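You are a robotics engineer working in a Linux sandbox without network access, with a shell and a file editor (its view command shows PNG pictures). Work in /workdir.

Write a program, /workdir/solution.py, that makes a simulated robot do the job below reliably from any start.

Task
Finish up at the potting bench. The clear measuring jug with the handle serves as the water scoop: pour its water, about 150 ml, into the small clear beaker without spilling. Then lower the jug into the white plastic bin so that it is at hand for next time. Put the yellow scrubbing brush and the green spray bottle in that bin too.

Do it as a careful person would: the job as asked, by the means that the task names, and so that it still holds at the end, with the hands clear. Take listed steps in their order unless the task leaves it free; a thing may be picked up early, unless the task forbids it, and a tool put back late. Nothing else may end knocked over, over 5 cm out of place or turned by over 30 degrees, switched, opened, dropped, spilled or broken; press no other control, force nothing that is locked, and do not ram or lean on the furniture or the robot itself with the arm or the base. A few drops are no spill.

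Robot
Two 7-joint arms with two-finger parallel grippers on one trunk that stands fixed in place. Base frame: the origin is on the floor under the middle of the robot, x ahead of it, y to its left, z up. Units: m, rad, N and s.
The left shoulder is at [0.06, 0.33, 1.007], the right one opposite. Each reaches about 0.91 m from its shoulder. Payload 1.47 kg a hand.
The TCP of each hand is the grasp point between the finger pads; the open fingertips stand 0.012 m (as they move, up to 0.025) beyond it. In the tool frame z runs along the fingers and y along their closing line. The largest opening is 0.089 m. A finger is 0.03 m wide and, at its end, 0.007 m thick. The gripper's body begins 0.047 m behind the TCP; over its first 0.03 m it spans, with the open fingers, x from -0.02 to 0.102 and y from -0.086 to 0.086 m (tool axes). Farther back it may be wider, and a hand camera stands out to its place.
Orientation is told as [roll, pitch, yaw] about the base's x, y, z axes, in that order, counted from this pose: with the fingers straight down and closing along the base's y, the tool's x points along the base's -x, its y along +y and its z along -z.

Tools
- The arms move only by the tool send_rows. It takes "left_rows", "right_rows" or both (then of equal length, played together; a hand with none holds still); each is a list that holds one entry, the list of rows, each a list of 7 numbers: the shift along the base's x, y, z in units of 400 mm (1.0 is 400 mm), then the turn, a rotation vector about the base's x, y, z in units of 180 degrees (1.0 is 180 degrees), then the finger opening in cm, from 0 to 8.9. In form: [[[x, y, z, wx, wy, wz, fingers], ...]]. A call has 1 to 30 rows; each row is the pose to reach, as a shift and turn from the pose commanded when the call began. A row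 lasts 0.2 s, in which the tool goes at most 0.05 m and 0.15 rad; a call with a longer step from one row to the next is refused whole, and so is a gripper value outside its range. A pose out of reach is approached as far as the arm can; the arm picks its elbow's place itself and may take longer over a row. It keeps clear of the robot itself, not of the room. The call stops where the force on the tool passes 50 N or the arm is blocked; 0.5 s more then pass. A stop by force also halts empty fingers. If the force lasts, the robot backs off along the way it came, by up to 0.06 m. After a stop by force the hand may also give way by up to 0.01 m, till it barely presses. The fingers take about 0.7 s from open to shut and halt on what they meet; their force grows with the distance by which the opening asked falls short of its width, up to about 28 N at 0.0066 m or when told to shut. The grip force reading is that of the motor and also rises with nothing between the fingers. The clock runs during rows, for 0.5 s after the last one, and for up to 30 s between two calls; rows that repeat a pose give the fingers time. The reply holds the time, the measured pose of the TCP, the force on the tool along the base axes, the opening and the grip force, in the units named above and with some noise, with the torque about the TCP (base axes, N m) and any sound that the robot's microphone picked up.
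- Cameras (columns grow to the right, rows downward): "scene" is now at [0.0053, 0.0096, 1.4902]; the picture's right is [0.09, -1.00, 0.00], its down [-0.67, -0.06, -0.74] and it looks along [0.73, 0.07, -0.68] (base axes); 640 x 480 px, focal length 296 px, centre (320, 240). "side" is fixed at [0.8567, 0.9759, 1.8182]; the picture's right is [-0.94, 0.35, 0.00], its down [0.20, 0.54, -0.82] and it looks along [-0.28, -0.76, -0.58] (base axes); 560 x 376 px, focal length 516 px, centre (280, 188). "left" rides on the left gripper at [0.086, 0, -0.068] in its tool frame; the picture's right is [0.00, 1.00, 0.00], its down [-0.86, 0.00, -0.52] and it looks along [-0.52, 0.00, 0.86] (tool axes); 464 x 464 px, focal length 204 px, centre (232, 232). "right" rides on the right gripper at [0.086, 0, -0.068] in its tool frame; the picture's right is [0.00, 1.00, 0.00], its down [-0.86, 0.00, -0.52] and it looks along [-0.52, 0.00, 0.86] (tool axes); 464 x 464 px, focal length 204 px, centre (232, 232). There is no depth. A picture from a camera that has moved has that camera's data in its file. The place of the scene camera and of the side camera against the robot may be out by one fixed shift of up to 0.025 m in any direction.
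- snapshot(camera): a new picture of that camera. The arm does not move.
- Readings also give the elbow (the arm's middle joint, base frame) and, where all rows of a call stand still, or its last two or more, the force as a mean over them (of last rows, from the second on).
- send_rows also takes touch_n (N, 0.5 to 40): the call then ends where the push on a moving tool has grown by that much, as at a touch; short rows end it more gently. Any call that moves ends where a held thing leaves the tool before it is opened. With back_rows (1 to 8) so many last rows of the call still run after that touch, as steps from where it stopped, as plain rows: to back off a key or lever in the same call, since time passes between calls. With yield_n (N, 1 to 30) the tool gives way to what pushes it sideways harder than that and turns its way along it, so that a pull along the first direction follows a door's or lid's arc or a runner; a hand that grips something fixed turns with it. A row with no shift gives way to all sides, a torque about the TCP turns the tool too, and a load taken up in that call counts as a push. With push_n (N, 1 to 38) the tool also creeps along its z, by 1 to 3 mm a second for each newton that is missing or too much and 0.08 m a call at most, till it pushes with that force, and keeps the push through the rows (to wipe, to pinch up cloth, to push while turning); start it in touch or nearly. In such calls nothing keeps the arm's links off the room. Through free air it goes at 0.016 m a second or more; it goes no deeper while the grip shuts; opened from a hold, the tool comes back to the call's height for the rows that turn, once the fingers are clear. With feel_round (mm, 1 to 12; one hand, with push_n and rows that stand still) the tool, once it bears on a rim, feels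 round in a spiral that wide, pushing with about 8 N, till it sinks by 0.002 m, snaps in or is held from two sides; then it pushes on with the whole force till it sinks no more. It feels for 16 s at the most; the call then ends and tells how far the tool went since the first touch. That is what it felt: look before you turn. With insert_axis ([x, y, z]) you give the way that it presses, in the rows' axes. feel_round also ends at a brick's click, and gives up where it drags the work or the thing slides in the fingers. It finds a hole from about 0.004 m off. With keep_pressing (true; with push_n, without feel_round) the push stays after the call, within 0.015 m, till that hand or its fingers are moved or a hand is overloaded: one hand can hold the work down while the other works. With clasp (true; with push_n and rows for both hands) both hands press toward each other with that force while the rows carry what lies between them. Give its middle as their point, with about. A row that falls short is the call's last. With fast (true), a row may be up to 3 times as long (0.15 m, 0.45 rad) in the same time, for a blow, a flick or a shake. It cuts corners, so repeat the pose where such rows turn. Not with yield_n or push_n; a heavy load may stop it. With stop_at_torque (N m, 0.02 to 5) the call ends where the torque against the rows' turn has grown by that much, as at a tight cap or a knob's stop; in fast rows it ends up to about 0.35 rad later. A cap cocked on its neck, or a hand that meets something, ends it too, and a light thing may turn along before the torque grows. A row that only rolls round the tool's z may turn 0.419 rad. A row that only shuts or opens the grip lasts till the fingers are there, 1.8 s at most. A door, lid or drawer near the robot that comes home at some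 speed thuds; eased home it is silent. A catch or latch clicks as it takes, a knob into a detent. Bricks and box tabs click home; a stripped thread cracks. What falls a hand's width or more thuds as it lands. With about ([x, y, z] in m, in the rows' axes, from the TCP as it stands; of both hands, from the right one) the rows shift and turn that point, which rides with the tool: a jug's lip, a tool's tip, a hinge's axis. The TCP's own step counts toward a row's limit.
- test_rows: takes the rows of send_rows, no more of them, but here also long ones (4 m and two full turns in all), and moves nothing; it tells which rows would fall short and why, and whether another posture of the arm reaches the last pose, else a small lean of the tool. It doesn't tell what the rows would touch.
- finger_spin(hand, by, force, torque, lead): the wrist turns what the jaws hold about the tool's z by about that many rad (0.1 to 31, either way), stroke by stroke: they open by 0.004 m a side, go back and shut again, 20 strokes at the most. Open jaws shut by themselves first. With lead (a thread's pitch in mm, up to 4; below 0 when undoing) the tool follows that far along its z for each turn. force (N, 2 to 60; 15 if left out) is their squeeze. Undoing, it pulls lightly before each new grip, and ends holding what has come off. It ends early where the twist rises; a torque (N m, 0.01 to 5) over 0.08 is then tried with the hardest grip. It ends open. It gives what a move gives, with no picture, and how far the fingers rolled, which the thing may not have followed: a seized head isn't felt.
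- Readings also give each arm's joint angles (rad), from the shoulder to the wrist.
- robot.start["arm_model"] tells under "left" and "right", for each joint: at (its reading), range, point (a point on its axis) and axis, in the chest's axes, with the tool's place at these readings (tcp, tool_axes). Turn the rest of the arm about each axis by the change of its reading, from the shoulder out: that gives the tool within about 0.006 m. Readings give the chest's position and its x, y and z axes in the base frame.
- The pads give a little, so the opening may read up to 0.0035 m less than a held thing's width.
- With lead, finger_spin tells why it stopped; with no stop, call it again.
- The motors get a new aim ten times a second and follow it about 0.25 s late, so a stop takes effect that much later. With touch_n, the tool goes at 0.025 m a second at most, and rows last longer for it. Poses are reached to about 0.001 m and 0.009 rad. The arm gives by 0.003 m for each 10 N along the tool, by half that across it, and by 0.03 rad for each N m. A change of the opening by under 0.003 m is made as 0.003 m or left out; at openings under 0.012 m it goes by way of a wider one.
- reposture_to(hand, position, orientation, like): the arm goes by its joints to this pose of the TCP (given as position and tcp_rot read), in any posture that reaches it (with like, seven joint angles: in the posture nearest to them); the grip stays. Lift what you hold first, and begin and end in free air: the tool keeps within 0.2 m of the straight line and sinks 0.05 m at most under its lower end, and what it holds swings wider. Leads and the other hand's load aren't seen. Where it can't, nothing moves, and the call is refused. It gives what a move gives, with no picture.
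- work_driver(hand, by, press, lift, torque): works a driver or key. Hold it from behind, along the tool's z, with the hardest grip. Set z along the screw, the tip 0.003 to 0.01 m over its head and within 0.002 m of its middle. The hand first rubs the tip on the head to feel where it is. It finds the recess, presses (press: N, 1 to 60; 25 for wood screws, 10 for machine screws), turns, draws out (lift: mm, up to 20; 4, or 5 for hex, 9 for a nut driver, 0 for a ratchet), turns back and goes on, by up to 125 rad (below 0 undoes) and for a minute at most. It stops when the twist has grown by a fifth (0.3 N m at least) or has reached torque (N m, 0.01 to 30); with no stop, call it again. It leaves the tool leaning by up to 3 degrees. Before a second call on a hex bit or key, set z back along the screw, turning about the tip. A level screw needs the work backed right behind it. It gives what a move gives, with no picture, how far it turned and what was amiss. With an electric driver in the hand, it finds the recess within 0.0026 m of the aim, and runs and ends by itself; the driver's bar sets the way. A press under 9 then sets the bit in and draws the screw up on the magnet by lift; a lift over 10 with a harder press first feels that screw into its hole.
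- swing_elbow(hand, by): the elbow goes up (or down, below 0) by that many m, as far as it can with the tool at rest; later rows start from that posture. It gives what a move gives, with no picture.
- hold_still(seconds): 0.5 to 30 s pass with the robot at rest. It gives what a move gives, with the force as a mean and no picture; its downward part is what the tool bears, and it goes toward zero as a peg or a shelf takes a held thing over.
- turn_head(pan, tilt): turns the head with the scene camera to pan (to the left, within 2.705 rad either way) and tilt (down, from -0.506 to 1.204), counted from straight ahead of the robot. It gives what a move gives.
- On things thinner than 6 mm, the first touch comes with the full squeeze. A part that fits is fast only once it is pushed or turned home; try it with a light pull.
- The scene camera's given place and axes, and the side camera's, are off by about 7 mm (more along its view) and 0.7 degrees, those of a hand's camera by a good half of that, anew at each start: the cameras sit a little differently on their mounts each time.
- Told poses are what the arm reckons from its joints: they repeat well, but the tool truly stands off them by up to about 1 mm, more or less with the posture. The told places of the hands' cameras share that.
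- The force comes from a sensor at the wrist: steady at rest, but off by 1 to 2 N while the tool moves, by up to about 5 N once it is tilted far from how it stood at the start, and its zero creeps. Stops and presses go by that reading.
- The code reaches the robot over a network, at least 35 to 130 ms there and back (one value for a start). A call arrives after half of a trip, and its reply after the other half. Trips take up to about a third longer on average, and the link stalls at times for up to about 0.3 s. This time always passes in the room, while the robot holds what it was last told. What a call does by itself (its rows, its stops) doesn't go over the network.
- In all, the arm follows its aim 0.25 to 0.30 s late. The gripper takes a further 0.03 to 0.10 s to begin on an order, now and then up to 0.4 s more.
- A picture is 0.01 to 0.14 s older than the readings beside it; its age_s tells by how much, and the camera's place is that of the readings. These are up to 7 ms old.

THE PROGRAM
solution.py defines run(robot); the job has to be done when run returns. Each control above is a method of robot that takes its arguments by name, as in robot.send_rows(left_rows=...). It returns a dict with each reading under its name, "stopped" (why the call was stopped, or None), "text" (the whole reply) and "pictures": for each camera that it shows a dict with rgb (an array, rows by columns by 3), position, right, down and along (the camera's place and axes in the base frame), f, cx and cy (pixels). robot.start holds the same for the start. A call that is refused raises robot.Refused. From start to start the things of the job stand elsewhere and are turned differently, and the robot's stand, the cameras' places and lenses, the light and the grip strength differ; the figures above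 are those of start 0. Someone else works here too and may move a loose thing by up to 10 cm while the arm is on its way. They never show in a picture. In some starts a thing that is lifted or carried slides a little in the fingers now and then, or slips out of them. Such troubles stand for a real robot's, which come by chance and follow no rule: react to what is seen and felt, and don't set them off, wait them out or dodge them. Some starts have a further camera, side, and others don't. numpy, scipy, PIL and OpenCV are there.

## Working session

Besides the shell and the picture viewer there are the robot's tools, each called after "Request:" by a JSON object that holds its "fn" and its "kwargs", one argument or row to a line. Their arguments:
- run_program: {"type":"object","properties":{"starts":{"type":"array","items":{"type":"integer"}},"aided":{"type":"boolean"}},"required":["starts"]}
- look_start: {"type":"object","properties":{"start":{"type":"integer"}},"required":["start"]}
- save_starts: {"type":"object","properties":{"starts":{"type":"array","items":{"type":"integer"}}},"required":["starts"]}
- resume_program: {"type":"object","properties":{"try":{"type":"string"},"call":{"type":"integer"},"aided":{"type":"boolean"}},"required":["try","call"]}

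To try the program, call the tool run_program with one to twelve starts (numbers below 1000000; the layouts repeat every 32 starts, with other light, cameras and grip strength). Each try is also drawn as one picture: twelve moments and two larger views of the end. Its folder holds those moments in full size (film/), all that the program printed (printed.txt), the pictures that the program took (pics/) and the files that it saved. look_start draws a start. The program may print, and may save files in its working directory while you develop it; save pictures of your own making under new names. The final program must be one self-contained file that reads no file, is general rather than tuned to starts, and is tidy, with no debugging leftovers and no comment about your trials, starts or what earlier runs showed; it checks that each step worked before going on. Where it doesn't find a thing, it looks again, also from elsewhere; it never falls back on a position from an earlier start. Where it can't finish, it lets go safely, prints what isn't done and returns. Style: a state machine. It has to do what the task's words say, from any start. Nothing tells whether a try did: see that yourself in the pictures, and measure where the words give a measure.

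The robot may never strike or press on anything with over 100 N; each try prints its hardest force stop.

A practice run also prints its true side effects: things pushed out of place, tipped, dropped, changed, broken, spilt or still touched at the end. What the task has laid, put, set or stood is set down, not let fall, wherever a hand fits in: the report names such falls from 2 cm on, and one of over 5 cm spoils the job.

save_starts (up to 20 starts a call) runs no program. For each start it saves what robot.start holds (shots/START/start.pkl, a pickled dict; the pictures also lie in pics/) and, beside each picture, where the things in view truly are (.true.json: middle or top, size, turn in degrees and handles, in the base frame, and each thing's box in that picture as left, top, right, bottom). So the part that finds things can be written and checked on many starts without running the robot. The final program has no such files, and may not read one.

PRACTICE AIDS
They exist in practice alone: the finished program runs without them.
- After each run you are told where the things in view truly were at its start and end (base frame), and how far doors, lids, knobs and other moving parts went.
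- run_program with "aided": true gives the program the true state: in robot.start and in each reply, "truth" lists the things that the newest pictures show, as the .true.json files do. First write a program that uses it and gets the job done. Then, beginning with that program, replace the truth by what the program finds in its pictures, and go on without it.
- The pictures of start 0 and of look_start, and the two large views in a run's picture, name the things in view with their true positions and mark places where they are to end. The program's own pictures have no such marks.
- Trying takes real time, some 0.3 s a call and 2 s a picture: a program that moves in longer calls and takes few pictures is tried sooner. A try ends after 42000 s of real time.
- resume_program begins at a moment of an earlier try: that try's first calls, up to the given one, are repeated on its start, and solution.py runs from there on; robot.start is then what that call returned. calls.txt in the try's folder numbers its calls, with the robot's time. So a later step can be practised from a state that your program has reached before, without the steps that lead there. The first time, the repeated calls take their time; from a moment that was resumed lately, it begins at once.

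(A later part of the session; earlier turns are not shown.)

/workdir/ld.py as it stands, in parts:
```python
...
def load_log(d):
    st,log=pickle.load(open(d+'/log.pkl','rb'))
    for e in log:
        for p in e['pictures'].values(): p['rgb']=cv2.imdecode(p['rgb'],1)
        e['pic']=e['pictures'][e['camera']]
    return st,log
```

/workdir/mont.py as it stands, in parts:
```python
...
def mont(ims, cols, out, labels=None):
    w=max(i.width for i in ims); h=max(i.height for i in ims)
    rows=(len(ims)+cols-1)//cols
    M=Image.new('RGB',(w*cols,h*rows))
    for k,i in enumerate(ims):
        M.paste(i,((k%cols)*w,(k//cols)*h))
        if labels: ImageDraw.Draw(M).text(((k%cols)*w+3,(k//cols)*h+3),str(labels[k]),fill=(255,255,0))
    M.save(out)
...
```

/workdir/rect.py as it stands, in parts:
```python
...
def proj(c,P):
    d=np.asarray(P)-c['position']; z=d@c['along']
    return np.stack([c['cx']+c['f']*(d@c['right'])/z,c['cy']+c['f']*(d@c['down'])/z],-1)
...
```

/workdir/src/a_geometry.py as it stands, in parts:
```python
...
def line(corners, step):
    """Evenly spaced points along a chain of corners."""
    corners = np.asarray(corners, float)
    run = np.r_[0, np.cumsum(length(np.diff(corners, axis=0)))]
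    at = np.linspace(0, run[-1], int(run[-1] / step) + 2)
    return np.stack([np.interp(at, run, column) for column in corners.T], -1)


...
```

```bash
cd /workdir && cat src/d_eyes_aided.py src/e_body.py src/f_job.py src/z_record.py
```

```text
NAMES={'measuring jug':('jug',-0.015),'lab beaker':('beaker',0.002),'linen basket':('bin',0),'bench brush':('brush',0),'plant mister':('bottle',0.0075)}
class Eyes:
    def __init__(self, body):
        self.body=body; self.known={}; self.raw={}
    def look(self,camera):
        p=self.body.picture(camera); self.seen=set()
        for t in self.body.readings['truth']:
            if t['name'] in NAMES:
                n,dx=NAMES[t['name']]
                e=getattr(self.body,'job').errand
                if n in self.raw and not (e and e.name==n and e.hold is not None) and length(np.subtract(t['centre'],self.raw[n]['centre']))>0.006:
                    print('   TRUTH CHANGED',n,self.raw[n]['centre'],self.raw[n]['yaw'],'->',t['centre'],t['yaw'],t['tilt'],'at',self.body.readings['time_s'])
                self.raw[n]=t; self.seen.add(n)
                self.known[n]=place(t['centre'][0],t['centre'][1],t['foot_top_z'][0],rad(t['yaw']))@shift(dx,0,0)
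        return p
    def survey(self, views, world):
        th=dict(self.known)
        for n,t in self.raw.items():
            if t['tilt']>5: print('TILTED',t)
        if world is not None: return replace(world,things=th)
        v=views[0]; xs=np.arange(0.2,0.5,0.002); P=np.stack(np.broadcast_arrays(xs[:,None],np.linspace(-0.4,0.4,41)[None],0.9),-1)
        v=views[1]; d=P-v['position']; z=d@v['along']; uv=np.stack([v['cx']+v['f']*(d@v['right'])/z,v['cy']+v['f']*(d@v['down'])/z],-1).astype(np.float32)
        c=cv2.remap(v['rgb'],uv[...,0],uv[...,1],cv2.INTER_LINEAR).astype(float)+1
        red=np.quantile(np.log(c[...,0]/c[...,2]),0.8,axis=1)
        front=xs[np.argmax(red>(np.median(red[-30:])+np.median(red[:30]))/2)]
        print('   front',front)
        return World(front,-0.6,th,[box_solid((front+0.15,0.46,0.9),(front+0.45,0.75,0.94))])
    def refine(self,name,view,world):
        return self.known[name]
    def in_hand(self,name,view,tool,grip):
        t=self.raw[name]; exp=tool@invert(grip); dx=[v[1] for v in NAMES.values() if v[0]==name][0]
        c=carry_points(exp,np.array([[-dx,0,{'jug':.0725,'brush':.042,'bottle':.1125}[name]]]))[0]
        off=t['centre']-c
        print('   in hand',name,name in self.seen,'off',np.round(off,3),'yaw',round(np.degrees(wrap(rad(t['yaw'])-yaw_of(exp)))),'tilt',t['tilt'],round(np.degrees(tilt_of(exp))),'w',self.body.width(self.body.job.errand.hand))
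        if length(off)>0.004: return invert(shift(*off)@exp)@tool
        return grip
# ---------------------------------------------------------------- driving the robot

class Trouble(Exception):
    """A step did not go as it should."""


class Body:
    """The robot's controls, with the latest readings."""

    def __init__(self, robot):
        self.robot = robot
        self.readings = dict(robot.start)
        self.arms = {hand: Arm(robot.start, hand) for hand in HANDS}
        self.fingers = {hand: self.width(hand) for hand in HANDS}     # the opening last asked for

    def call(self, control, **arguments):
        try:
            reply = getattr(self.robot, control)(**arguments)
        except self.robot.Refused as refusal:
            raise Trouble(f"{control} was refused: {refusal}") from refusal
        self.readings.update(reply)
        return reply

    def tool(self, hand):
        pose = shift(*self.readings[hand + "_position"])
        pose[:3, :3] = Rotation.from_euler("xyz", self.readings[hand + "_tcp_rot"]).as_matrix()
        return pose @ FINGERS_DOWN

    def joints(self, hand):
        return np.array(self.readings[hand + "_joint angles"])

    def width(self, hand):
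        return self.readings[hand + "_width"]

    def load(self, hand, seconds=1.0):
        """The downward force on the hand at rest. Only differences at one attitude of the tool mean much."""
        return -self.call("hold_still", seconds=seconds)[hand + "_contact_force"][2]

    def send(self, hand, poses, **options):
        """One call that leads through the poses, a row for each. Returns why it stopped, if it did."""
        move, spin = difference(self.tool(hand), np.array(poses))
        rows = np.c_[move / 0.4, spin / np.pi, np.full(len(poses), min(100 * self.fingers[hand], 8.9))]
        return self.call("send_rows", **{hand + "_rows": [rows.tolist()]}, **options)["stopped"]

    def rows_to(self, hand, route, pace, twist):
        poses, start = [], self.tool(hand)
        for end in route:
            move, spin = difference(start, end)
            count = int(max(length(move) / pace, length(spin) / twist)) + 1
            poses += [advance(start, move * k / count, spin * k / count) for k in range(1, count + 1)]
            start = end
        return poses

    def follow(self, hand, route, pace=0.03, twist=0.1, **options):
        """Moves in straight lines through the route's poses. Pace (m) and twist (rad) are the steps of a row."""
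        poses = self.rows_to(hand, route, pace, twist)
        for part in np.array_split(poses, -(-len(poses) // 29)):
            stopped = self.send(hand, self.rows_to(hand, part[:1], 0.045, 0.14)[-2:] + list(part[1:]), **options)
            if not stopped and has_moved(self.tool(hand), part[-1], 0.004, 0.04):
                stopped = self.send(hand, self.rows_to(hand, part[-1:], pace / 2, twist / 2)[:30], **options)
            if stopped:
                raise Trouble(f"the {hand} hand was stopped: {stopped}")
            if has_moved(self.tool(hand), part[-1], 0.012, 0.08):
                raise Trouble(f"the {hand} hand fell short")

    def lower_to_touch(self, hand, depth):
        """Goes straight down, gently, until something bears the load. Returns whether it did."""
        poses = self.rows_to(hand, [shift(z=-depth) @ self.tool(hand)], 0.002, 0.1)
        return any(self.send(hand, part, touch_n=3.5) for part in np.array_split(poses, -(-len(poses) // 30)))

    def set_fingers(self, hand, opening):
        self.fingers[hand] = opening
        self.send(hand, [self.tool(hand)])
        self.call("hold_still", seconds=0.5)
        return self.width(hand)

    def swing(self, hand, joints):
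        """Goes to a posture by the joints."""
        tool = self.arms[hand].forward(joints[None])[0][0]
        angles = Rotation.from_matrix((tool @ invert(FINGERS_DOWN))[:3, :3]).as_euler("xyz")
        reply = self.call("reposture_to", hand=hand, position=tool[:3, 3].tolist(), orientation=angles.tolist(),
                          like=joints.tolist())
        if reply["stopped"]:
            raise Trouble(f"the {hand} arm was stopped: {reply['stopped']}")

    def picture(self, camera):
        return self.call("snapshot", camera=camera)["pictures"][camera]


# ---------------------------------------------------------------- the job

STOW_ORDER = ("jug", "brush", "bottle")
MOST_GRIPS = 6          # for one thing
MOST_TROUBLES = 25
REGRIP_COST = 8.0


def other(hand):
    return HANDS[hand == "left"]


@dataclass
class Errand:
    """What one hand is about to do with one thing."""
    name: str
    hand: str
    grip: Grip
    hover: np.ndarray               # the posture from which it comes
    spot: np.ndarray = None         # where on the bench to set it down for a new grip
    hold: np.ndarray = None         # the tool's pose in the thing's frame, while it is held


class Job:
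    """The state machine. Each state is a method that does one step, checks it, and returns the next state."""

    def __init__(self, robot):
        self.body = Body(robot)
        self.eyes = Eyes(self.body)
        arms = self.body.arms
        self.lookout = {hand: arms[hand].posture_at(0.33, 0.30, 1.29, -0.25, 0.85) for hand in HANDS}
        self.parked = {hand: arms[hand].posture_at(0.30, 0.58, 1.28, -0.55, 0.9) for hand in HANDS}
        self.world = None
        self.errand = None
        self.poured = False
        self.grips_taken = dict.fromkeys(STOW_ORDER, 0)
        self.given_up = {}

    def run(self):
        state, troubles = self.begin, 0
        while state:
            print(f"{self.body.readings['time_s']:.0f} s: {state.__name__}")
            try:
                state = state()
            except Trouble as trouble:
                print("  trouble:", trouble)
                troubles += 1
                state = self.recover if troubles < 8 else None

    # ---- helpers

    def planner(self, hand, name=None, world=None, other_joints=None):
        rest = self.parked[other(hand)] if other_joints is None else other_joints
        return Planner(self.body.arms[hand], world or self.world, self.body.arms[other(hand)].solids(rest), name)

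    def swing_to(self, hand, joints, name=None):
        """Takes an empty hand to a posture, by a clear way."""
        now = self.body.joints(hand)
        if np.abs(now - joints).max() < 0.15:
            return
        planner = self.planner(hand, name, other_joints=self.body.joints(other(hand)))
        way = planner.swings(now, joints[None])[0]
        if way is None:
            print('  no clear swing')
            way = [planner.raised(now), joints]
        for posture in way:
            self.body.swing(hand, posture)

    def held_plans(self):
        errand = self.errand
        return Plans(cost=np.zeros(1), choice=np.zeros(1, int), joints=self.body.joints(errand.hand)[None],
                     grip=errand.hold[None], way_out=errand.grip.way_out[None])

    def ways_to_stow(self, name, hand, world):
        planner = self.planner(hand, name, world)
        return planner, planner.stows(planner.takes(grips_for(name), self.lookout[hand], 8))

    def later_ways(self, name):
        """The ways to stow the things that come after this one, each by the hand nearer to it."""
        names = [later for later in STOW_ORDER[STOW_ORDER.index(name) + 1:] if not self.world.in_bin(later)]
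        world = replace(self.world, things={key: pose for key, pose in self.world.things.items() if key != name})
        return [self.ways_to_stow(later, HANDS[int(world.things[later][1, 3] < 0)], world) for later in names]

    def ways_on(self, name, hand, world):
        """The grips, and the ways in which this hand can do all that is next for the thing, best first."""
        planner = self.planner(hand, name, world)
        if name == "jug" and not self.poured:
            grips = pouring_grips()
            pours = planner.pours(planner.takes(grips, self.lookout[hand]))
            pours = pours.best(8, pours.choice)
            pours.pour_number = np.arange(len(pours))
            stows = planner.stows(pours)
            costs = pours.cost + REGRIP_COST
            if len(stows):
                np.minimum.at(costs, stows.pour_number, stows.cost)
            pours.cost = costs
            return grips, pours.best(len(pours))
        return grips_for(name), self.ways_to_stow(name, hand, world)[1]

    def way_to_regrip(self, name, plans_of):
        """A way to set the thing down on the bench so that one of the hands can go on with it."""
        options = []
        for hand, taker in itertools.product(plans_of, HANDS):
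            handy = (0.48, 0.13 * self.body.arms[taker].outward)
            ways = self.planner(hand, name).shifts(plans_of[hand], handy)
            if len(ways):
                ways = ways.best(8, np.round(yaw_of(ways.goal) / rad(60)))
                options += [(ways.cost[k] + 0.5 * k, hand, taker, ways[k:k + 1]) for k in range(len(ways))]
        best = (np.inf, None, None)
        for cost, hand, taker, way in sorted(options, key=lambda option: option[0]):
            if cost + 4 > best[0]:
                break
            onward = self.ways_on(name, taker, self.world.moved(name, way.goal[0]))[1]
            if len(onward) and cost + onward.cost.min() < best[0]:
                best = (cost + onward.cost.min(), hand, way)
        return best

    def look_at(self, name):
        """Finds a standing thing anew from the working hand. Returns how it stood before."""
        before = self.world.things[name]
        now = self.eyes.refine(name, self.eyes.look(self.errand.hand), self.world)
        if now is None:
            raise Trouble(f"the {SHAPES[name].label} is not where it was")
        self.world = self.world.moved(name, now)
        return before, now

    def check_hold(self):
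        """Checks that the thing is still in the fingers, and measures how it sits there."""
        errand, body = self.errand, self.body
        if abs(body.width(errand.hand) - errand.grip.width) > 0.005:
            print('   width', body.width(errand.hand))
            if body.width(errand.hand) < 0.002:
                raise Trouble(f"the {SHAPES[errand.name].label} is no longer in the fingers")
        view = self.eyes.look(errand.hand)
        errand.hold = self.eyes.in_hand(errand.name, view, body.tool(errand.hand), errand.hold)
        return view

    # ---- states

    def begin(self):
        self.body.call("turn_head", pan=0.0, tilt=0.72)
        for hand in HANDS:
            self.body.swing(hand, self.lookout[hand])
        return self.survey

    def survey(self):
        self.errand = None
        if self.world:
            for hand in sorted(HANDS, key=lambda h: -self.body.tool(h)[0, 3]):
                self.swing_to(hand, self.lookout[hand])
        views = [self.eyes.look(camera) for camera in ("scene", *HANDS)]
        self.world = self.eyes.survey(views, self.world)
        return self.choose

    def choose(self):
        todo = [name for name in STOW_ORDER if not self.world.in_bin(name) and name not in self.given_up]
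        if not todo:
            return self.finish
        name = todo[0]
        if self.eyes.raw[name]['tilt'] > 10:
            self.given_up[name] = "fallen"
            return self.choose
        options = []
        for hand in HANDS:
            grips, ways = self.ways_on(name, hand, self.world)
            if len(ways):
                if name != "jug" or self.poured:
                    alone = ways.cost.min()
                    ways = leave_room(name, ways, self.later_ways(name))
                    ways.cost += alone - ways.cost[0]
                options.append((ways.cost[0], Errand(name, hand, grips[ways.choice[0]], ways.hover[0])))
        if min([cost for cost, _ in options], default=np.inf) > REGRIP_COST + 6:
            grips = grips_for(name)
            takes = {hand: self.planner(hand, name).takes(grips, self.lookout[hand], 10) for hand in HANDS}
            cost, hand, way = self.way_to_regrip(name, takes)
            if way:
                options.append((cost + 4, Errand(name, hand, grips[way.choice[0]], way.hover[0], way.goal[0])))
        print('  ', name, [(round(c, 1), e.hand, e.spot is not None) for c, e in options])
        if not options or self.grips_taken[name] >= MOST_GRIPS:
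            self.given_up[name] = "out of reach"
            return self.choose
        self.errand = min(options, key=lambda option: option[0])[1]
        return self.approach

    def approach(self):
        errand, body = self.errand, self.body
        self.swing_to(other(errand.hand), self.parked[other(errand.hand)])
        self.swing_to(errand.hand, errand.hover)
        body.set_fingers(errand.hand, errand.grip.opening)
        planned = self.world.things[errand.name]
        for distance in (CLOSE_BY, None):
            _, now = self.look_at(errand.name)
            if has_moved(planned, now, 0.025, rad(15)):
                print('   MOVED', errand.name, distance)
                self.back_away()
                return self.survey
            if distance:
                body.follow(errand.hand, [now @ errand.grip.backed_off(distance)], pace=0.02)
        return self.take

    def back_away(self):
        errand, body = self.errand, self.body
        tool = body.tool(errand.hand)
        direction = (tool @ invert(errand.grip.tool))[:3, :3] @ errand.grip.way_out
        body.follow(errand.hand, [shift(*direction * 0.05) @ tool], pace=0.02)

    def take(self):
        errand, body = self.errand, self.body
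        pose = self.world.things[errand.name]
        self.grips_taken[errand.name] += 1
        body.follow(errand.hand, [pose @ errand.grip.backed_off(CLOSE_BY)], pace=0.015)
        body.follow(errand.hand, [pose @ errand.grip.tool], pace=0.005, touch_n=4)
        empty = body.load(errand.hand)
        width = body.set_fingers(errand.hand, 0.0)
        print('   width', width, errand.grip.width, body.readings[errand.hand + '_grasp_force'], body.readings[errand.hand + '_contact_force'])
        errand.hold = errand.grip.tool
        self.check_hold()
        body.follow(errand.hand, [shift(z=0.03) @ body.tool(errand.hand)], pace=0.008)
        print('   weight', body.load(errand.hand) - empty)
        self.check_hold()
        return self.bring_to_beaker if errand.name == "jug" and not self.poured and errand.spot is None else self.bring

    def bring_to_beaker(self):
        errand, body = self.errand, self.body
        planner = self.planner(errand.hand, "jug")
        pours = planner.pours(self.held_plans(), 8)
        if not len(pours):
            print('   no pour')
            return self.bring
        pours.pour_number = np.arange(len(pours))
        stows, costs = planner.stows(pours), pours.cost + REGRIP_COST
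        if len(stows):
            np.minimum.at(costs, stows.pour_number, stows.cost)
        self.pour_plan = pours[np.argmin(costs, keepdims=True)]
        print('   pour plan', self.pour_plan.cost, costs.min(), np.degrees(self.pour_plan.heading), self.pour_plan.height, self.pour_plan.extra)
        body.follow(errand.hand, self.pour_plan.route[0], pace=0.02, twist=0.08)
        return self.pour

    def pour(self):
        errand, body, plan = self.errand, self.body, self.pour_plan
        planned = self.world.things["beaker"]

        def tip(degrees, twist):
            route = pouring_pose(self.world.things["beaker"], plan.heading[0], plan.extra[0], rad(degrees))
            body.follow(errand.hand, route @ errand.hold, pace=0.012, twist=twist)

        full = body.load(errand.hand)
        self.eyes.look('scene'); self.eyes.look(other(errand.hand))
        self.tipped = tip
        for degrees, twist in (([30, 45], 0.05), ([52, 62], 0.025), ([75], 0.008), ([78, 88], 0.0085), ([100], 0.02)):
            if degrees[0] < 70:
                view = self.check_hold()
                now = self.eyes.refine("beaker", view, self.world)
                self.world = self.world.moved("beaker", now)
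                if length((now - planned)[:2, 3]) > 0.02:
                    print('   MOVED beaker', degrees)
                    if degrees[0] > 30:
                        tip([45, 20], 0.06)
                    return self.bring_to_beaker
            tip(degrees, twist)
        body.call("hold_still", seconds=1.5)
        tip([78, 62, 45, 20], 0.08)
        print('   poured', full - body.load(errand.hand))
        self.check_hold()
        self.poured = True
        return self.bring

    def bring(self):
        errand, body = self.errand, self.body
        planner = self.planner(errand.hand, errand.name)
        ways = []
        if errand.spot is not None:
            ways = planner.sets_down(self.held_plans(), errand.spot[None], [0.0], (LOW_CARRY, HIGH_CARRY), (0.0,))
        elif errand.name != "jug" or self.poured:
            ways = planner.stows(self.held_plans())
            if len(ways):
                ways = leave_room(errand.name, ways, self.later_ways(errand.name))
                print('   stow cost', ways.cost[0])
        if not len(ways):
            ways = self.way_to_regrip(errand.name, {errand.hand: self.held_plans()})[2]
            if ways is None:
                raise Trouble("no way on")
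        self.goal = ways.goal[0]
        body.follow(errand.hand, ways.route[0, :4], pace=0.025)
        self.check_hold()
        self.eyes.look('scene'); self.eyes.look(other(errand.hand))
        before, now = self.look_at("bin")
        if has_moved(before, now, 0.01, rad(4)):
            print('   MOVED bin')
            return self.bring
        body.follow(errand.hand, ways.route[0, 4:5], pace=0.015)
        return self.set_down

    def set_down(self):
        errand, body = self.errand, self.body
        self.check_hold()
        body.follow(errand.hand, [shift(z=0.015) @ self.goal @ errand.hold], pace=0.008)
        touched = body.lower_to_touch(errand.hand, 0.03)
        print('   touch', touched, body.readings['stopped'], (body.tool(errand.hand) @ invert(errand.hold))[2, 3], body.readings[errand.hand + '_contact_force'])
        self.world = self.world.moved(errand.name, self.goal)
        body.set_fingers(errand.hand, errand.grip.opening)
        errand.hold = None
        body.follow(errand.hand, [self.goal @ errand.grip.backed_off(HOVER)], pace=0.02)
        self.eyes.look(errand.hand)
        return self.survey

    def recover(self):
        errand, body = self.errand, self.body
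        if errand is None:
            return self.survey
        self.eyes.look(errand.hand); self.eyes.look('scene'); self.eyes.look(other(errand.hand))
        print('   ', body.width(errand.hand), self.eyes.raw[errand.name])
        if errand.hold is not None and body.width(errand.hand) > 0.002:
            self.check_hold()
            self.world = self.eyes.survey([], self.world)
            return self.bring_to_beaker if errand.name == "jug" and not self.poured and errand.spot is None else self.bring
        errand.hold = None
        body.set_fingers(errand.hand, errand.grip.opening)
        self.back_away()
        self.back_away()
        self.eyes.look(errand.hand)
        return self.survey

    def finish(self):
        print('given up', self.given_up)
        return None


def run(robot):
    Job(robot).run()


_run = run
def run(robot):
    import pickle, inspect
    log=[]; calls=[]
    class Spy:
        start=robot.start; Refused=robot.Refused
        def __getattr__(s,n):
            f=getattr(robot,n)
            def g(**k):
                r=f(**k)
                tags=[fr.function for fr in inspect.stack(0)[1:10]]
                calls.append(dict(name=n,args=k,tags=tags,reply={a:b for a,b in r.items() if a not in('pictures',)}))
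                if n=='snapshot':
                    e=job.errand
                    pics={c:{**p,'rgb':cv2.imencode('.png',p['rgb'])[1]} for c,p in r['pictures'].items()}
                    log.append(dict(call=len(calls),tags=tags,camera=k['camera'],pictures=pics,truth=r.get('truth'),readings={a:b for a,b in job.body.readings.items() if a not in('pictures','truth','text','arm_model')},
                        errand=e and dict(name=e.name,hand=e.hand,hold=e.hold,grip=e.grip.tool),world=job.world and dict(vars(job.world))))
                return r
            return g
    job=Job(Spy()); job.body.job=job
    try: job.run()
    finally:
        pickle.dump((robot.start,log),open('log.pkl','wb')); pickle.dump(calls,open('calls.pkl','wb'))
```

```bash
cd /workdir && cat ld.py offline.py rect.py seq.py col.py mont.py; ls runs; ls shots/0; ls runs/011_start33; python3 -c "
from ld import *
s,l=load_log('runs/011_start33')
for i,e in enumerate(l): print(i,e['call'],e['camera'],e['tags'][2:6],e['errand'] and e['errand']['name'], e['errand'] and e['errand']['hold'] is not None)
print(l[0]['truth'])
print({k:v for k,v in l[1]['pic'].items() if k!='rgb'})
"
```

```text
import pickle, cv2, numpy as np, glob
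def load_log(d):
    st,log=pickle.load(open(d+'/log.pkl','rb'))
    for e in log:
        for p in e['pictures'].values(): p['rgb']=cv2.imdecode(p['rgb'],1)
        e['pic']=e['pictures'][e['camera']]
    return st,log
import pickle, json, glob, time, sys
exec(''.join(open(f'/workdir/src/{f}.py').read() for f in ('a_geometry','b_arm','c_plan')))
np.set_printoptions(precision=2,suppress=True,linewidth=200)
NAMES={'measuring jug':('jug',-0.015),'lab beaker':('beaker',0.002),'linen basket':('bin',0),'bench brush':('brush',0),'plant mister':('bottle',0.0075)}
def true_things(lst):
    out={}
    for t in lst:
        if t['name'] in NAMES:
            n,dx=NAMES[t['name']]; out[n]=place(t['centre'][0],t['centre'][1],t.get('foot_top_z',[BENCH])[0],rad(t['yaw']))@shift(dx,0,0)
    return out
def load(s):
    st=pickle.load(open(f'/workdir/shots/{s}/start.pkl','rb')); th={}
    for f in glob.glob(f'/workdir/shots/{s}/pics/*.true.json'): th.update(true_things(json.load(open(f))['things']))
    return st,th
import numpy as np, cv2
from PIL import Image, ImageDraw
def proj(c,P):
    d=np.asarray(P)-c['position']; z=d@c['along']
    return np.stack([c['cx']+c['f']*(d@c['right'])/z,c['cy']+c['f']*(d@c['down'])/z],-1)
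def rect(c,o,u,v,ur,vr,s=4,grid=True):
    U=np.arange(ur[0],ur[1],1/s); V=np.arange(vr[1],vr[0],-1/s)
    P=np.array(o)+U[None,:,None]*1e-3*np.array(u)+V[:,None,None]*1e-3*np.array(v)
    m=(proj(c,P)-0.5).astype(np.float32)
    im=Image.fromarray(cv2.remap(c['rgb'],m[...,0],m[...,1],cv2.INTER_CUBIC))
    d=ImageDraw.Draw(im)
    if grid:
      for a in range(-400,400,10):
        for b in range(-400,400,10):
            x=(a-ur[0])*s;y=(vr[1]-b)*s
            d.rectangle([x,y,x+1,y+1],fill=(0,0,255))
        if a%20==0:
            d.text(((a-ur[0])*s-5,0),str(a),fill=(255,255,0)); d.text((0,(vr[1]-a)*s-5),str(a),fill=(255,255,0))
    return im
from ld import *
from mont import mont
from PIL import Image
import sys
st,log=load_log(f'runs/{sys.argv[1]}'); name=sys.argv[2]
ims=[];lab=[]
for i,e in enumerate(log):
    if e['errand'] and e['errand']['name'] in name and e['camera']==e['errand']['hand']:
        ims.append(Image.fromarray(e['pic']['rgb'])); lab.append(f"{i} {[t for t in e['tags'] if t not in ('call','picture','look','g')][:2]}")
mont(ims[:int(sys.argv[3]) if len(sys.argv)>3 else 16],4,'v/a.png',lab)
from offline import *
from ld import *
from rect import proj
import glob
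def mask(p,parts,T):
    m=np.zeros(p['rgb'].shape[:2],np.uint8)
    for q in parts:
        P=carry_points(T,q)
        if ((P-p['position'])@p['along']).min()<0.02: continue
        cv2.fillConvexPoly(m,cv2.convexHull(np.round(proj(p,P)-0.5).astype(np.int32)),1)
    return cv2.erode(m,np.ones((3,3),np.uint8))>0
def stat(p,m):
    c=np.log(p['rgb'][m].astype(float)+4)
    if len(c)==0: return np.full(3,np.nan)
    return np.median(np.c_[c[:,0]-c[:,1],c[:,2]-c[:,1],c[:,1]],0)
rows=[]
for s in range(32):
    st,th=load(s)
    for cam in ('left','right','scene'):
        p=st['pictures'][cam]; r=[]
        c=np.log(p['rgb'].astype(float)+4)
        m=mask(p,[combinations((0.42,0.6),(-0.4,0.4),(0.9,)).T],np.eye(4))&(c[...,0]-c[...,2]>0.3)&(c[...,0]>4.3)
        r.append(stat(p,m))
        m=mask(p,[SHAPES['bin'].parts[0][1]*(.8,.8,.8)],th['bin'])&(c[...,1]>4.5); r.append(stat(p,m))
        m=mask(p,[q for _,q in SHAPES['brush'].parts],th['brush'])&(c[...,1]>4.3); r.append(stat(p,m))
        m=mask(p,[SHAPES['bottle'].parts[0][1]*(.7,.7,.5)+(0,0,0.06)],th['bottle']); r.append(stat(p,m))
        rows.append(r)
        if cam=='left': print(s,cam,*np.round(r,2))
R=np.array(rows); 
print('raw',np.nanmedian(R,0),np.nanstd(R,0))
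D=R-R[:,:1]; print('rel wood',np.nanmedian(D,0),np.nanquantile(D,0.1,axis=0),np.nanquantile(D,0.9,axis=0))
import sys, numpy as np, pickle
from PIL import Image, ImageDraw
def mont(ims, cols, out, labels=None):
    w=max(i.width for i in ims); h=max(i.height for i in ims)
    rows=(len(ims)+cols-1)//cols
    M=Image.new('RGB',(w*cols,h*rows))
    for k,i in enumerate(ims):
        M.paste(i,((k%cols)*w,(k//cols)*h))
        if labels: ImageDraw.Draw(M).text(((k%cols)*w+3,(k//cols)*h+3),str(labels[k]),fill=(255,255,0))
    M.save(out)
if __name__=='__main__':
    cam=sys.argv[1]; ss=list(map(int,sys.argv[3:]))
    ims=[Image.fromarray(pickle.load(open(f'shots/{s}/start.pkl','rb'))['pictures'][cam]['rgb']) for s in ss]
    mont(ims,3,sys.argv[2],ss)
003_start7
004_start18
005_start17
006_start24
007_start15
008_start24
009_start0
009_start18
010_start0
011_start33
011_start34
011_start35
011_start36
011_start37
011_start38
011_start39
011_start40
011_start42
011_start43
011_start50
011_start60
pics
start.pkl
calls.pkl
calls.txt
film
film.png
log.pkl
pics
printed.txt
solution.py
0 4 scene ['look', 'survey', 'run', 'run'] None None
1 5 left ['look', 'survey', 'run', 'run'] None None
2 6 right ['look', 'survey', 'run', 'run'] None None
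3 11 right ['look', 'look_at', 'approach', 'run'] jug False
4 13 right ['look', 'look_at', 'approach', 'run'] jug False
5 19 right ['look', 'check_hold', 'take', 'run'] jug True
6 22 right ['look', 'check_hold', 'take', 'run'] jug True
7 25 scene ['look', 'pour', 'run', 'run'] jug True
8 26 left ['look', 'pour', 'run', 'run'] jug True
9 27 right ['look', 'check_hold', 'pour', 'run'] jug True
10 29 right ['look', 'check_hold', 'pour', 'run'] jug True
11 37 right ['look', 'check_hold', 'pour', 'run'] jug True
12 39 right ['look', 'check_hold', 'bring', 'run'] jug True
13 40 scene ['look', 'bring', 'run', 'run'] jug True
14 41 left ['look', 'bring', 'run', 'run'] jug True
15 42 right ['look', 'look_at', 'bring', 'run'] jug True
16 44 right ['look', 'check_hold', 'set_down', 'run'] jug True
17 50 right ['look', 'set_down', 'run', 'run'] jug False
18 53 scene ['look', 'survey', 'run', 'run'] None None
19 54 left ['look', 'survey', 'run', 'run'] None None
20 55 right ['look', 'survey', 'run', 'run'] None None
21 60 right ['look', 'look_at', 'approach', 'run'] brush False
22 62 right ['look', 'look_at', 'approach', 'run'] brush False
23 68 right ['look', 'check_hold', 'take', 'run'] brush True
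24 71 right ['look', 'check_hold', 'take', 'run'] brush True
25 73 right ['look', 'check_hold', 'bring', 'run'] brush True
26 74 scene ['look', 'bring', 'run', 'run'] brush True
27 75 left ['look', 'bring', 'run', 'run'] brush True
28 76 right ['look', 'look_at', 'bring', 'run'] brush True
29 78 right ['look', 'check_hold', 'set_down', 'run'] brush True
30 84 right ['look', 'set_down', 'run', 'run'] brush False
31 87 scene ['look', 'survey', 'run', 'run'] None None
32 88 left ['look', 'survey', 'run', 'run'] None None
33 89 right ['look', 'survey', 'run', 'run'] None None
34 94 left ['look', 'look_at', 'approach', 'run'] bottle False
35 96 left ['look', 'look_at', 'approach', 'run'] bottle False
36 102 left ['look', 'check_hold', 'take', 'run'] bottle True
37 105 left ['look', 'check_hold', 'take', 'run'] bottle True
38 107 left ['look', 'check_hold', 'bring', 'run'] bottle True
39 108 scene ['look', 'bring', 'run', 'run'] bottle True
40 109 right ['look', 'bring', 'run', 'run'] bottle True
41 110 left ['look', 'look_at', 'bring', 'run'] bottle True
42 112 left ['look', 'check_hold', 'set_down', 'run'] bottle True
43 118 left ['look', 'set_down', 'run', 'run'] bottle False
44 121 scene ['look', 'survey', 'run', 'run'] None None
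45 122 left ['look', 'survey', 'run', 'run'] None None
46 123 right ['look', 'survey', 'run', 'run'] None None
[{'name': 'measuring jug', 'centre': [0.522, 0.221, 0.972], 'size': [0.173, 0.12, 0.145], 'yaw': -42.0, 'tilt': 0, 'foot_top_z': [0.9, 1.045], 'handles': [[0.582, 0.167, 0.98]]}, {'name': 'lab beaker', 'centre': [0.47, -0.031, 0.947], 'size': [0.075, 0.071, 0.095], 'yaw': -121.0, 'tilt': 0, 'foot_top_z': [0.9, 0.995]}, {'name': 'linen basket', 'centre': [0.751, -0.135, 0.95], 'size': [0.3, 0.36, 0.1], 'yaw': -94.0, 'tilt': 0, 'foot_top_z': [0.9, 1.0]}, {'name': 'bench brush', 'centre': [0.607, -0.435, 0.942], 'size': [0.163, 0.063, 0.084], 'yaw': -10.0, 'tilt': 0, 'foot_top_z': [0.9, 0.984], 'handles': [[0.597, -0.433, 0.975]]}, {'name': 'plant mister', 'centre': [0.775, 0.194, 1.012], 'size': [0.099, 0.052, 0.225], 'yaw': -126.0, 'tilt': 0, 'foot_top_z': [0.9, 1.125]}]
{'position': array([0.3361, 0.2981, 1.3997]), 'right': array([-0.2523, -0.9677, -0.0021]), 'down': array([-0.9228,  0.2414, -0.3001]), 'along': array([ 0.2909, -0.0737, -0.9539]), 'f': 203.6, 'cx': 232.0, 'cy': 232.0, 'age_s': 0.051}
```

```bash
cd /workdir && export OMP_NUM_THREADS=1 && cat > v3.py <<'E'
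from ld import *
from mont import mont
from PIL import Image
import sys
ims=[];lab=[]
for s in sys.argv[1:]:
    st,log=load_log(f'runs/{s}')
    for i in (0,1,2):
        ims.append(Image.fromarray(log[i]['pic']['rgb'])); lab.append(s)
mont(ims,3,'v/a.png',lab)
E
python3 v3.py 011_start33 011_start36 011_start42; python3 seq.py 011_start33 jug 12; cp v/a.png v/b.png; python3 v3.py 011_start33 011_start36 011_start42
```

```text
(no output)
```

View /workdir/v/a.png

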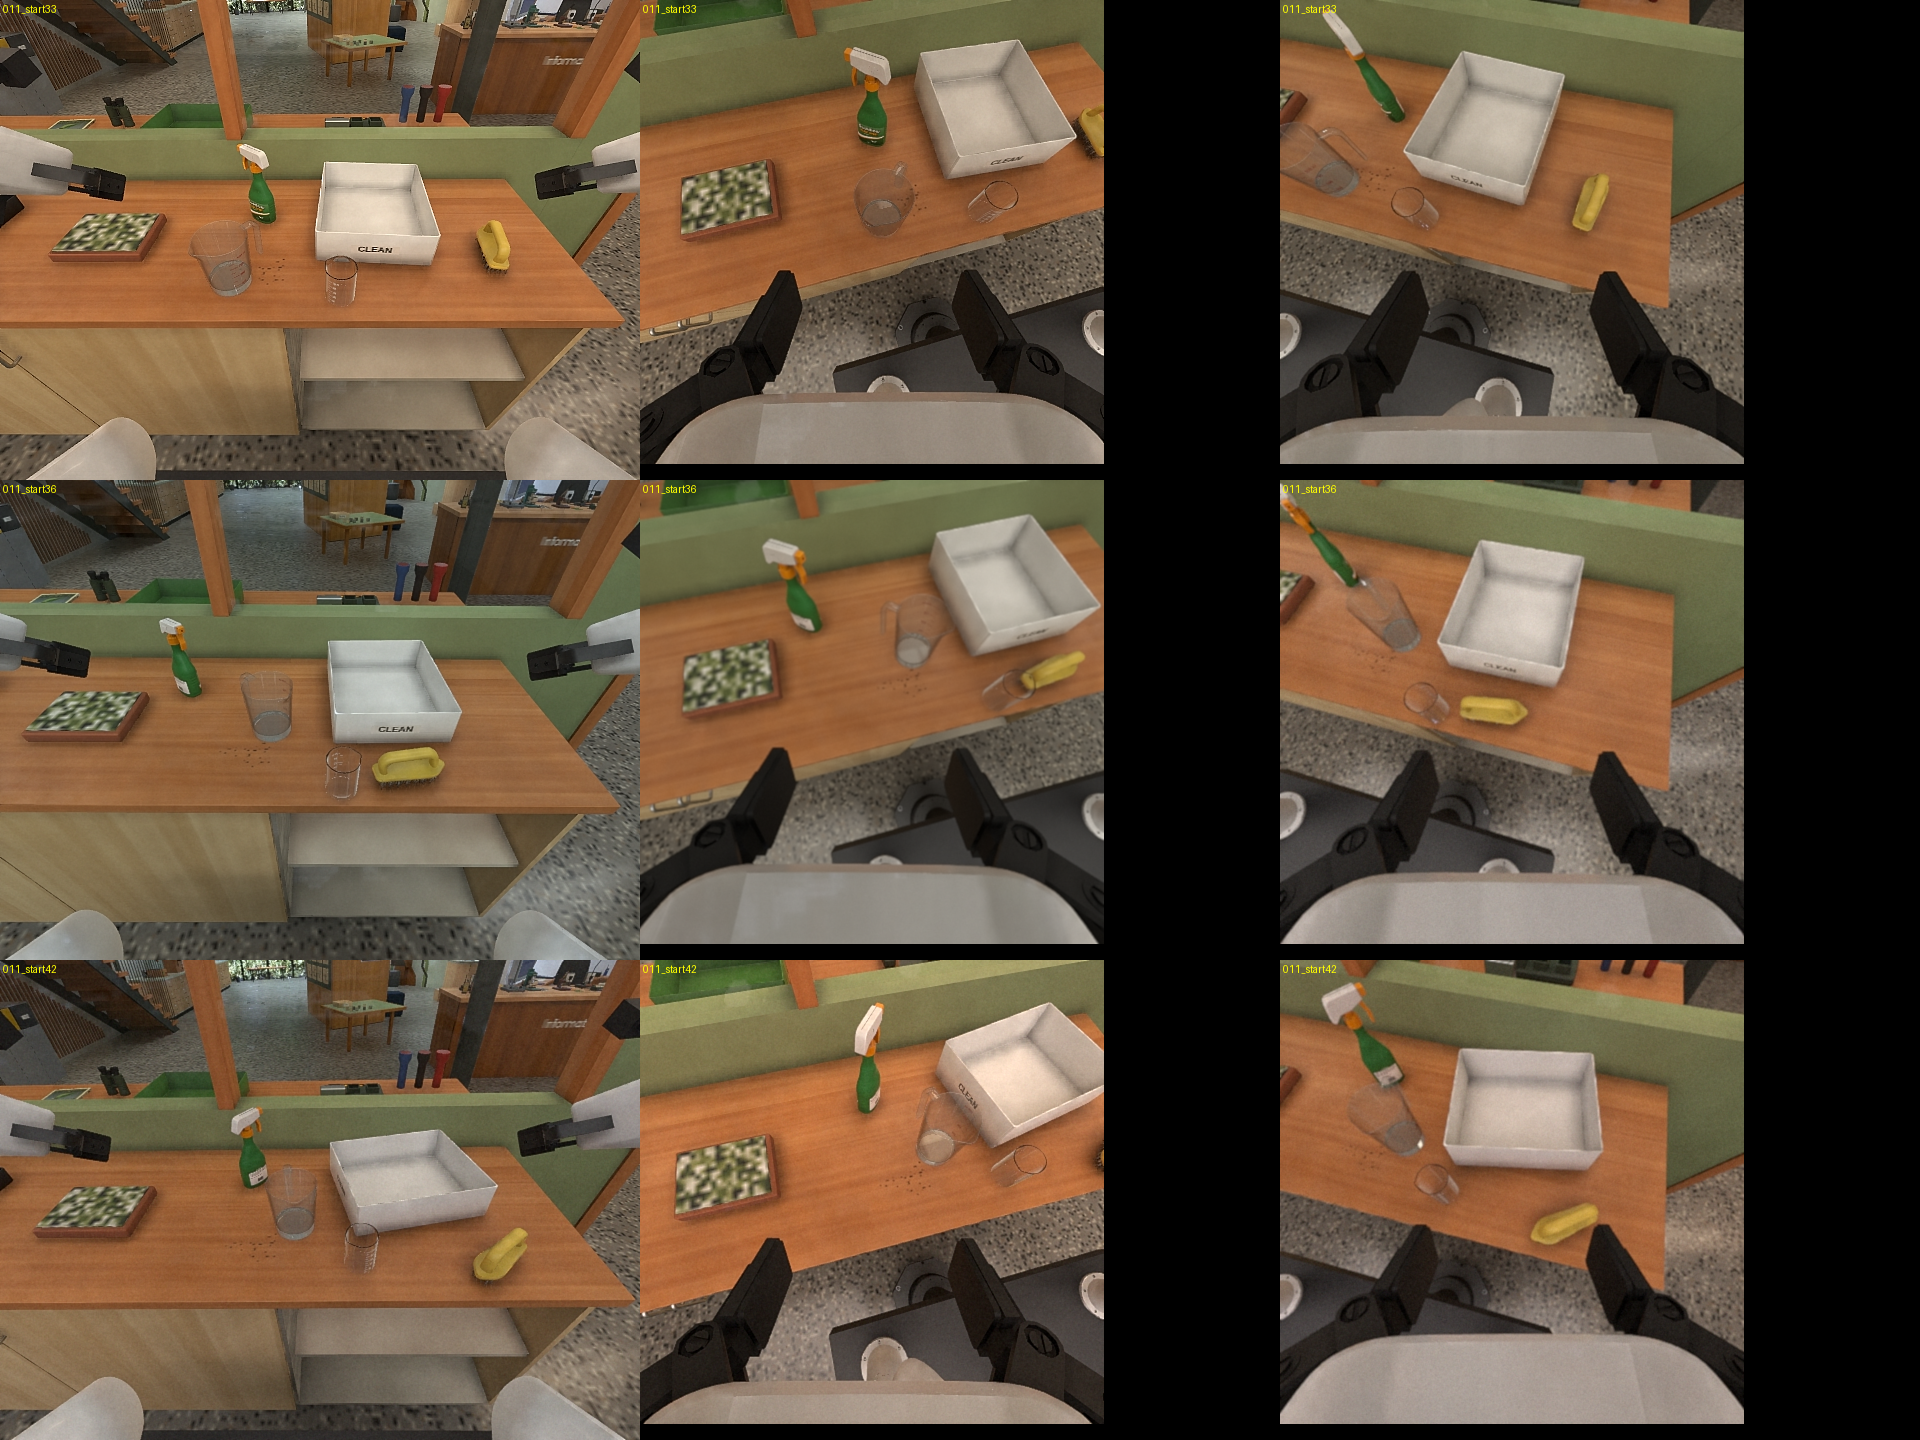

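View /workdir/v/b.png

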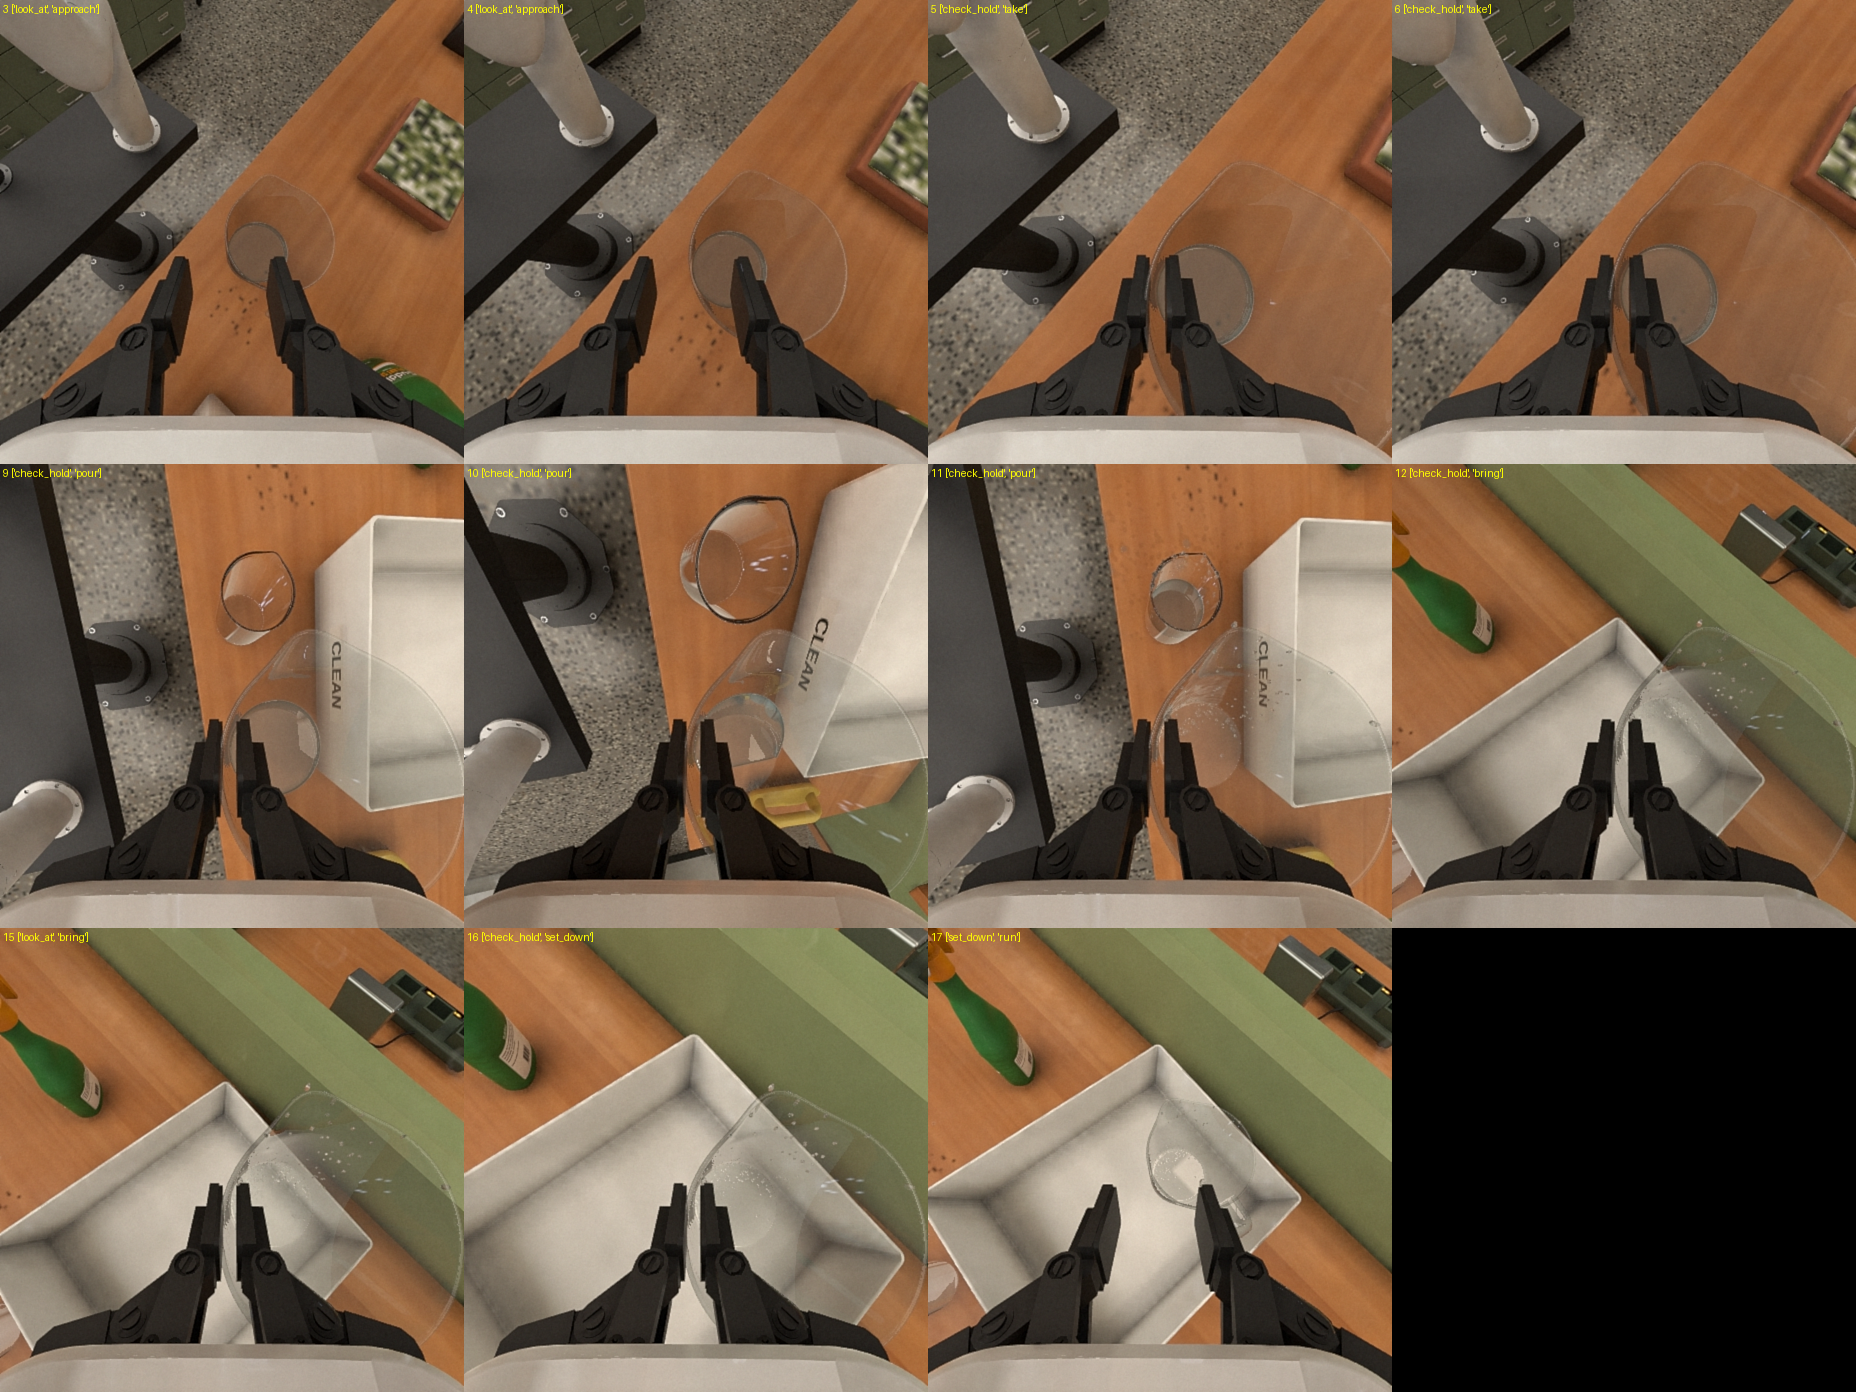

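```bash
cd /workdir && export OMP_NUM_THREADS=1 && cat > c1.py <<'E'
from offline import *
from ld import *
from rect import proj
from mont import mont
from PIL import Image, ImageDraw
ims=[]
for s in (33,36,42):
    st,log=load_log(f'runs/011_start{s}')
    for p in (st['pictures']['left'],log[1]['pic']):
        im=Image.fromarray(np.clip((p['rgb']/255.)**0.6*255,0,255).astype(np.uint8)).crop((90,250,374,440)).resize((284*3,190*3),Image.BICUBIC)
        d=ImageDraw.Draw(im)
        ax=np.array([[0,1,0],[-0.857,0,-0.515],[-0.515,0,0.857]])
        c=dict(position=np.array([0.086,0,-0.068]),right=ax[0],down=ax[1],along=ax[2],f=p['f'],cx=232,cy=232)
        for sd in (-1,1):
            w=0.0444
            P=np.array([(0.015,w+0.007,-0.01),(0.015,w+0.007,0.012),(0.015,w,0.012),(-0.015,w,0.012),(-0.015,w,-0.01)])*(1,sd,1)
            uv=(proj(c,P)-(90,250))*3
            d.line([tuple(u) for u in uv],fill=(0,255,0))
        ims.append(im)
mont(ims,2,'v/a.png')
p=st['pictures']['left']; print(p['position'],st['left_position'],p['along'],p['down'])
E
python3 c1.py
```

```text
[0.22 0.09 1.36] [0.3076, 0.0918, 1.2953] [ 0.52  0.   -0.86] [0.86 0.   0.52]
```

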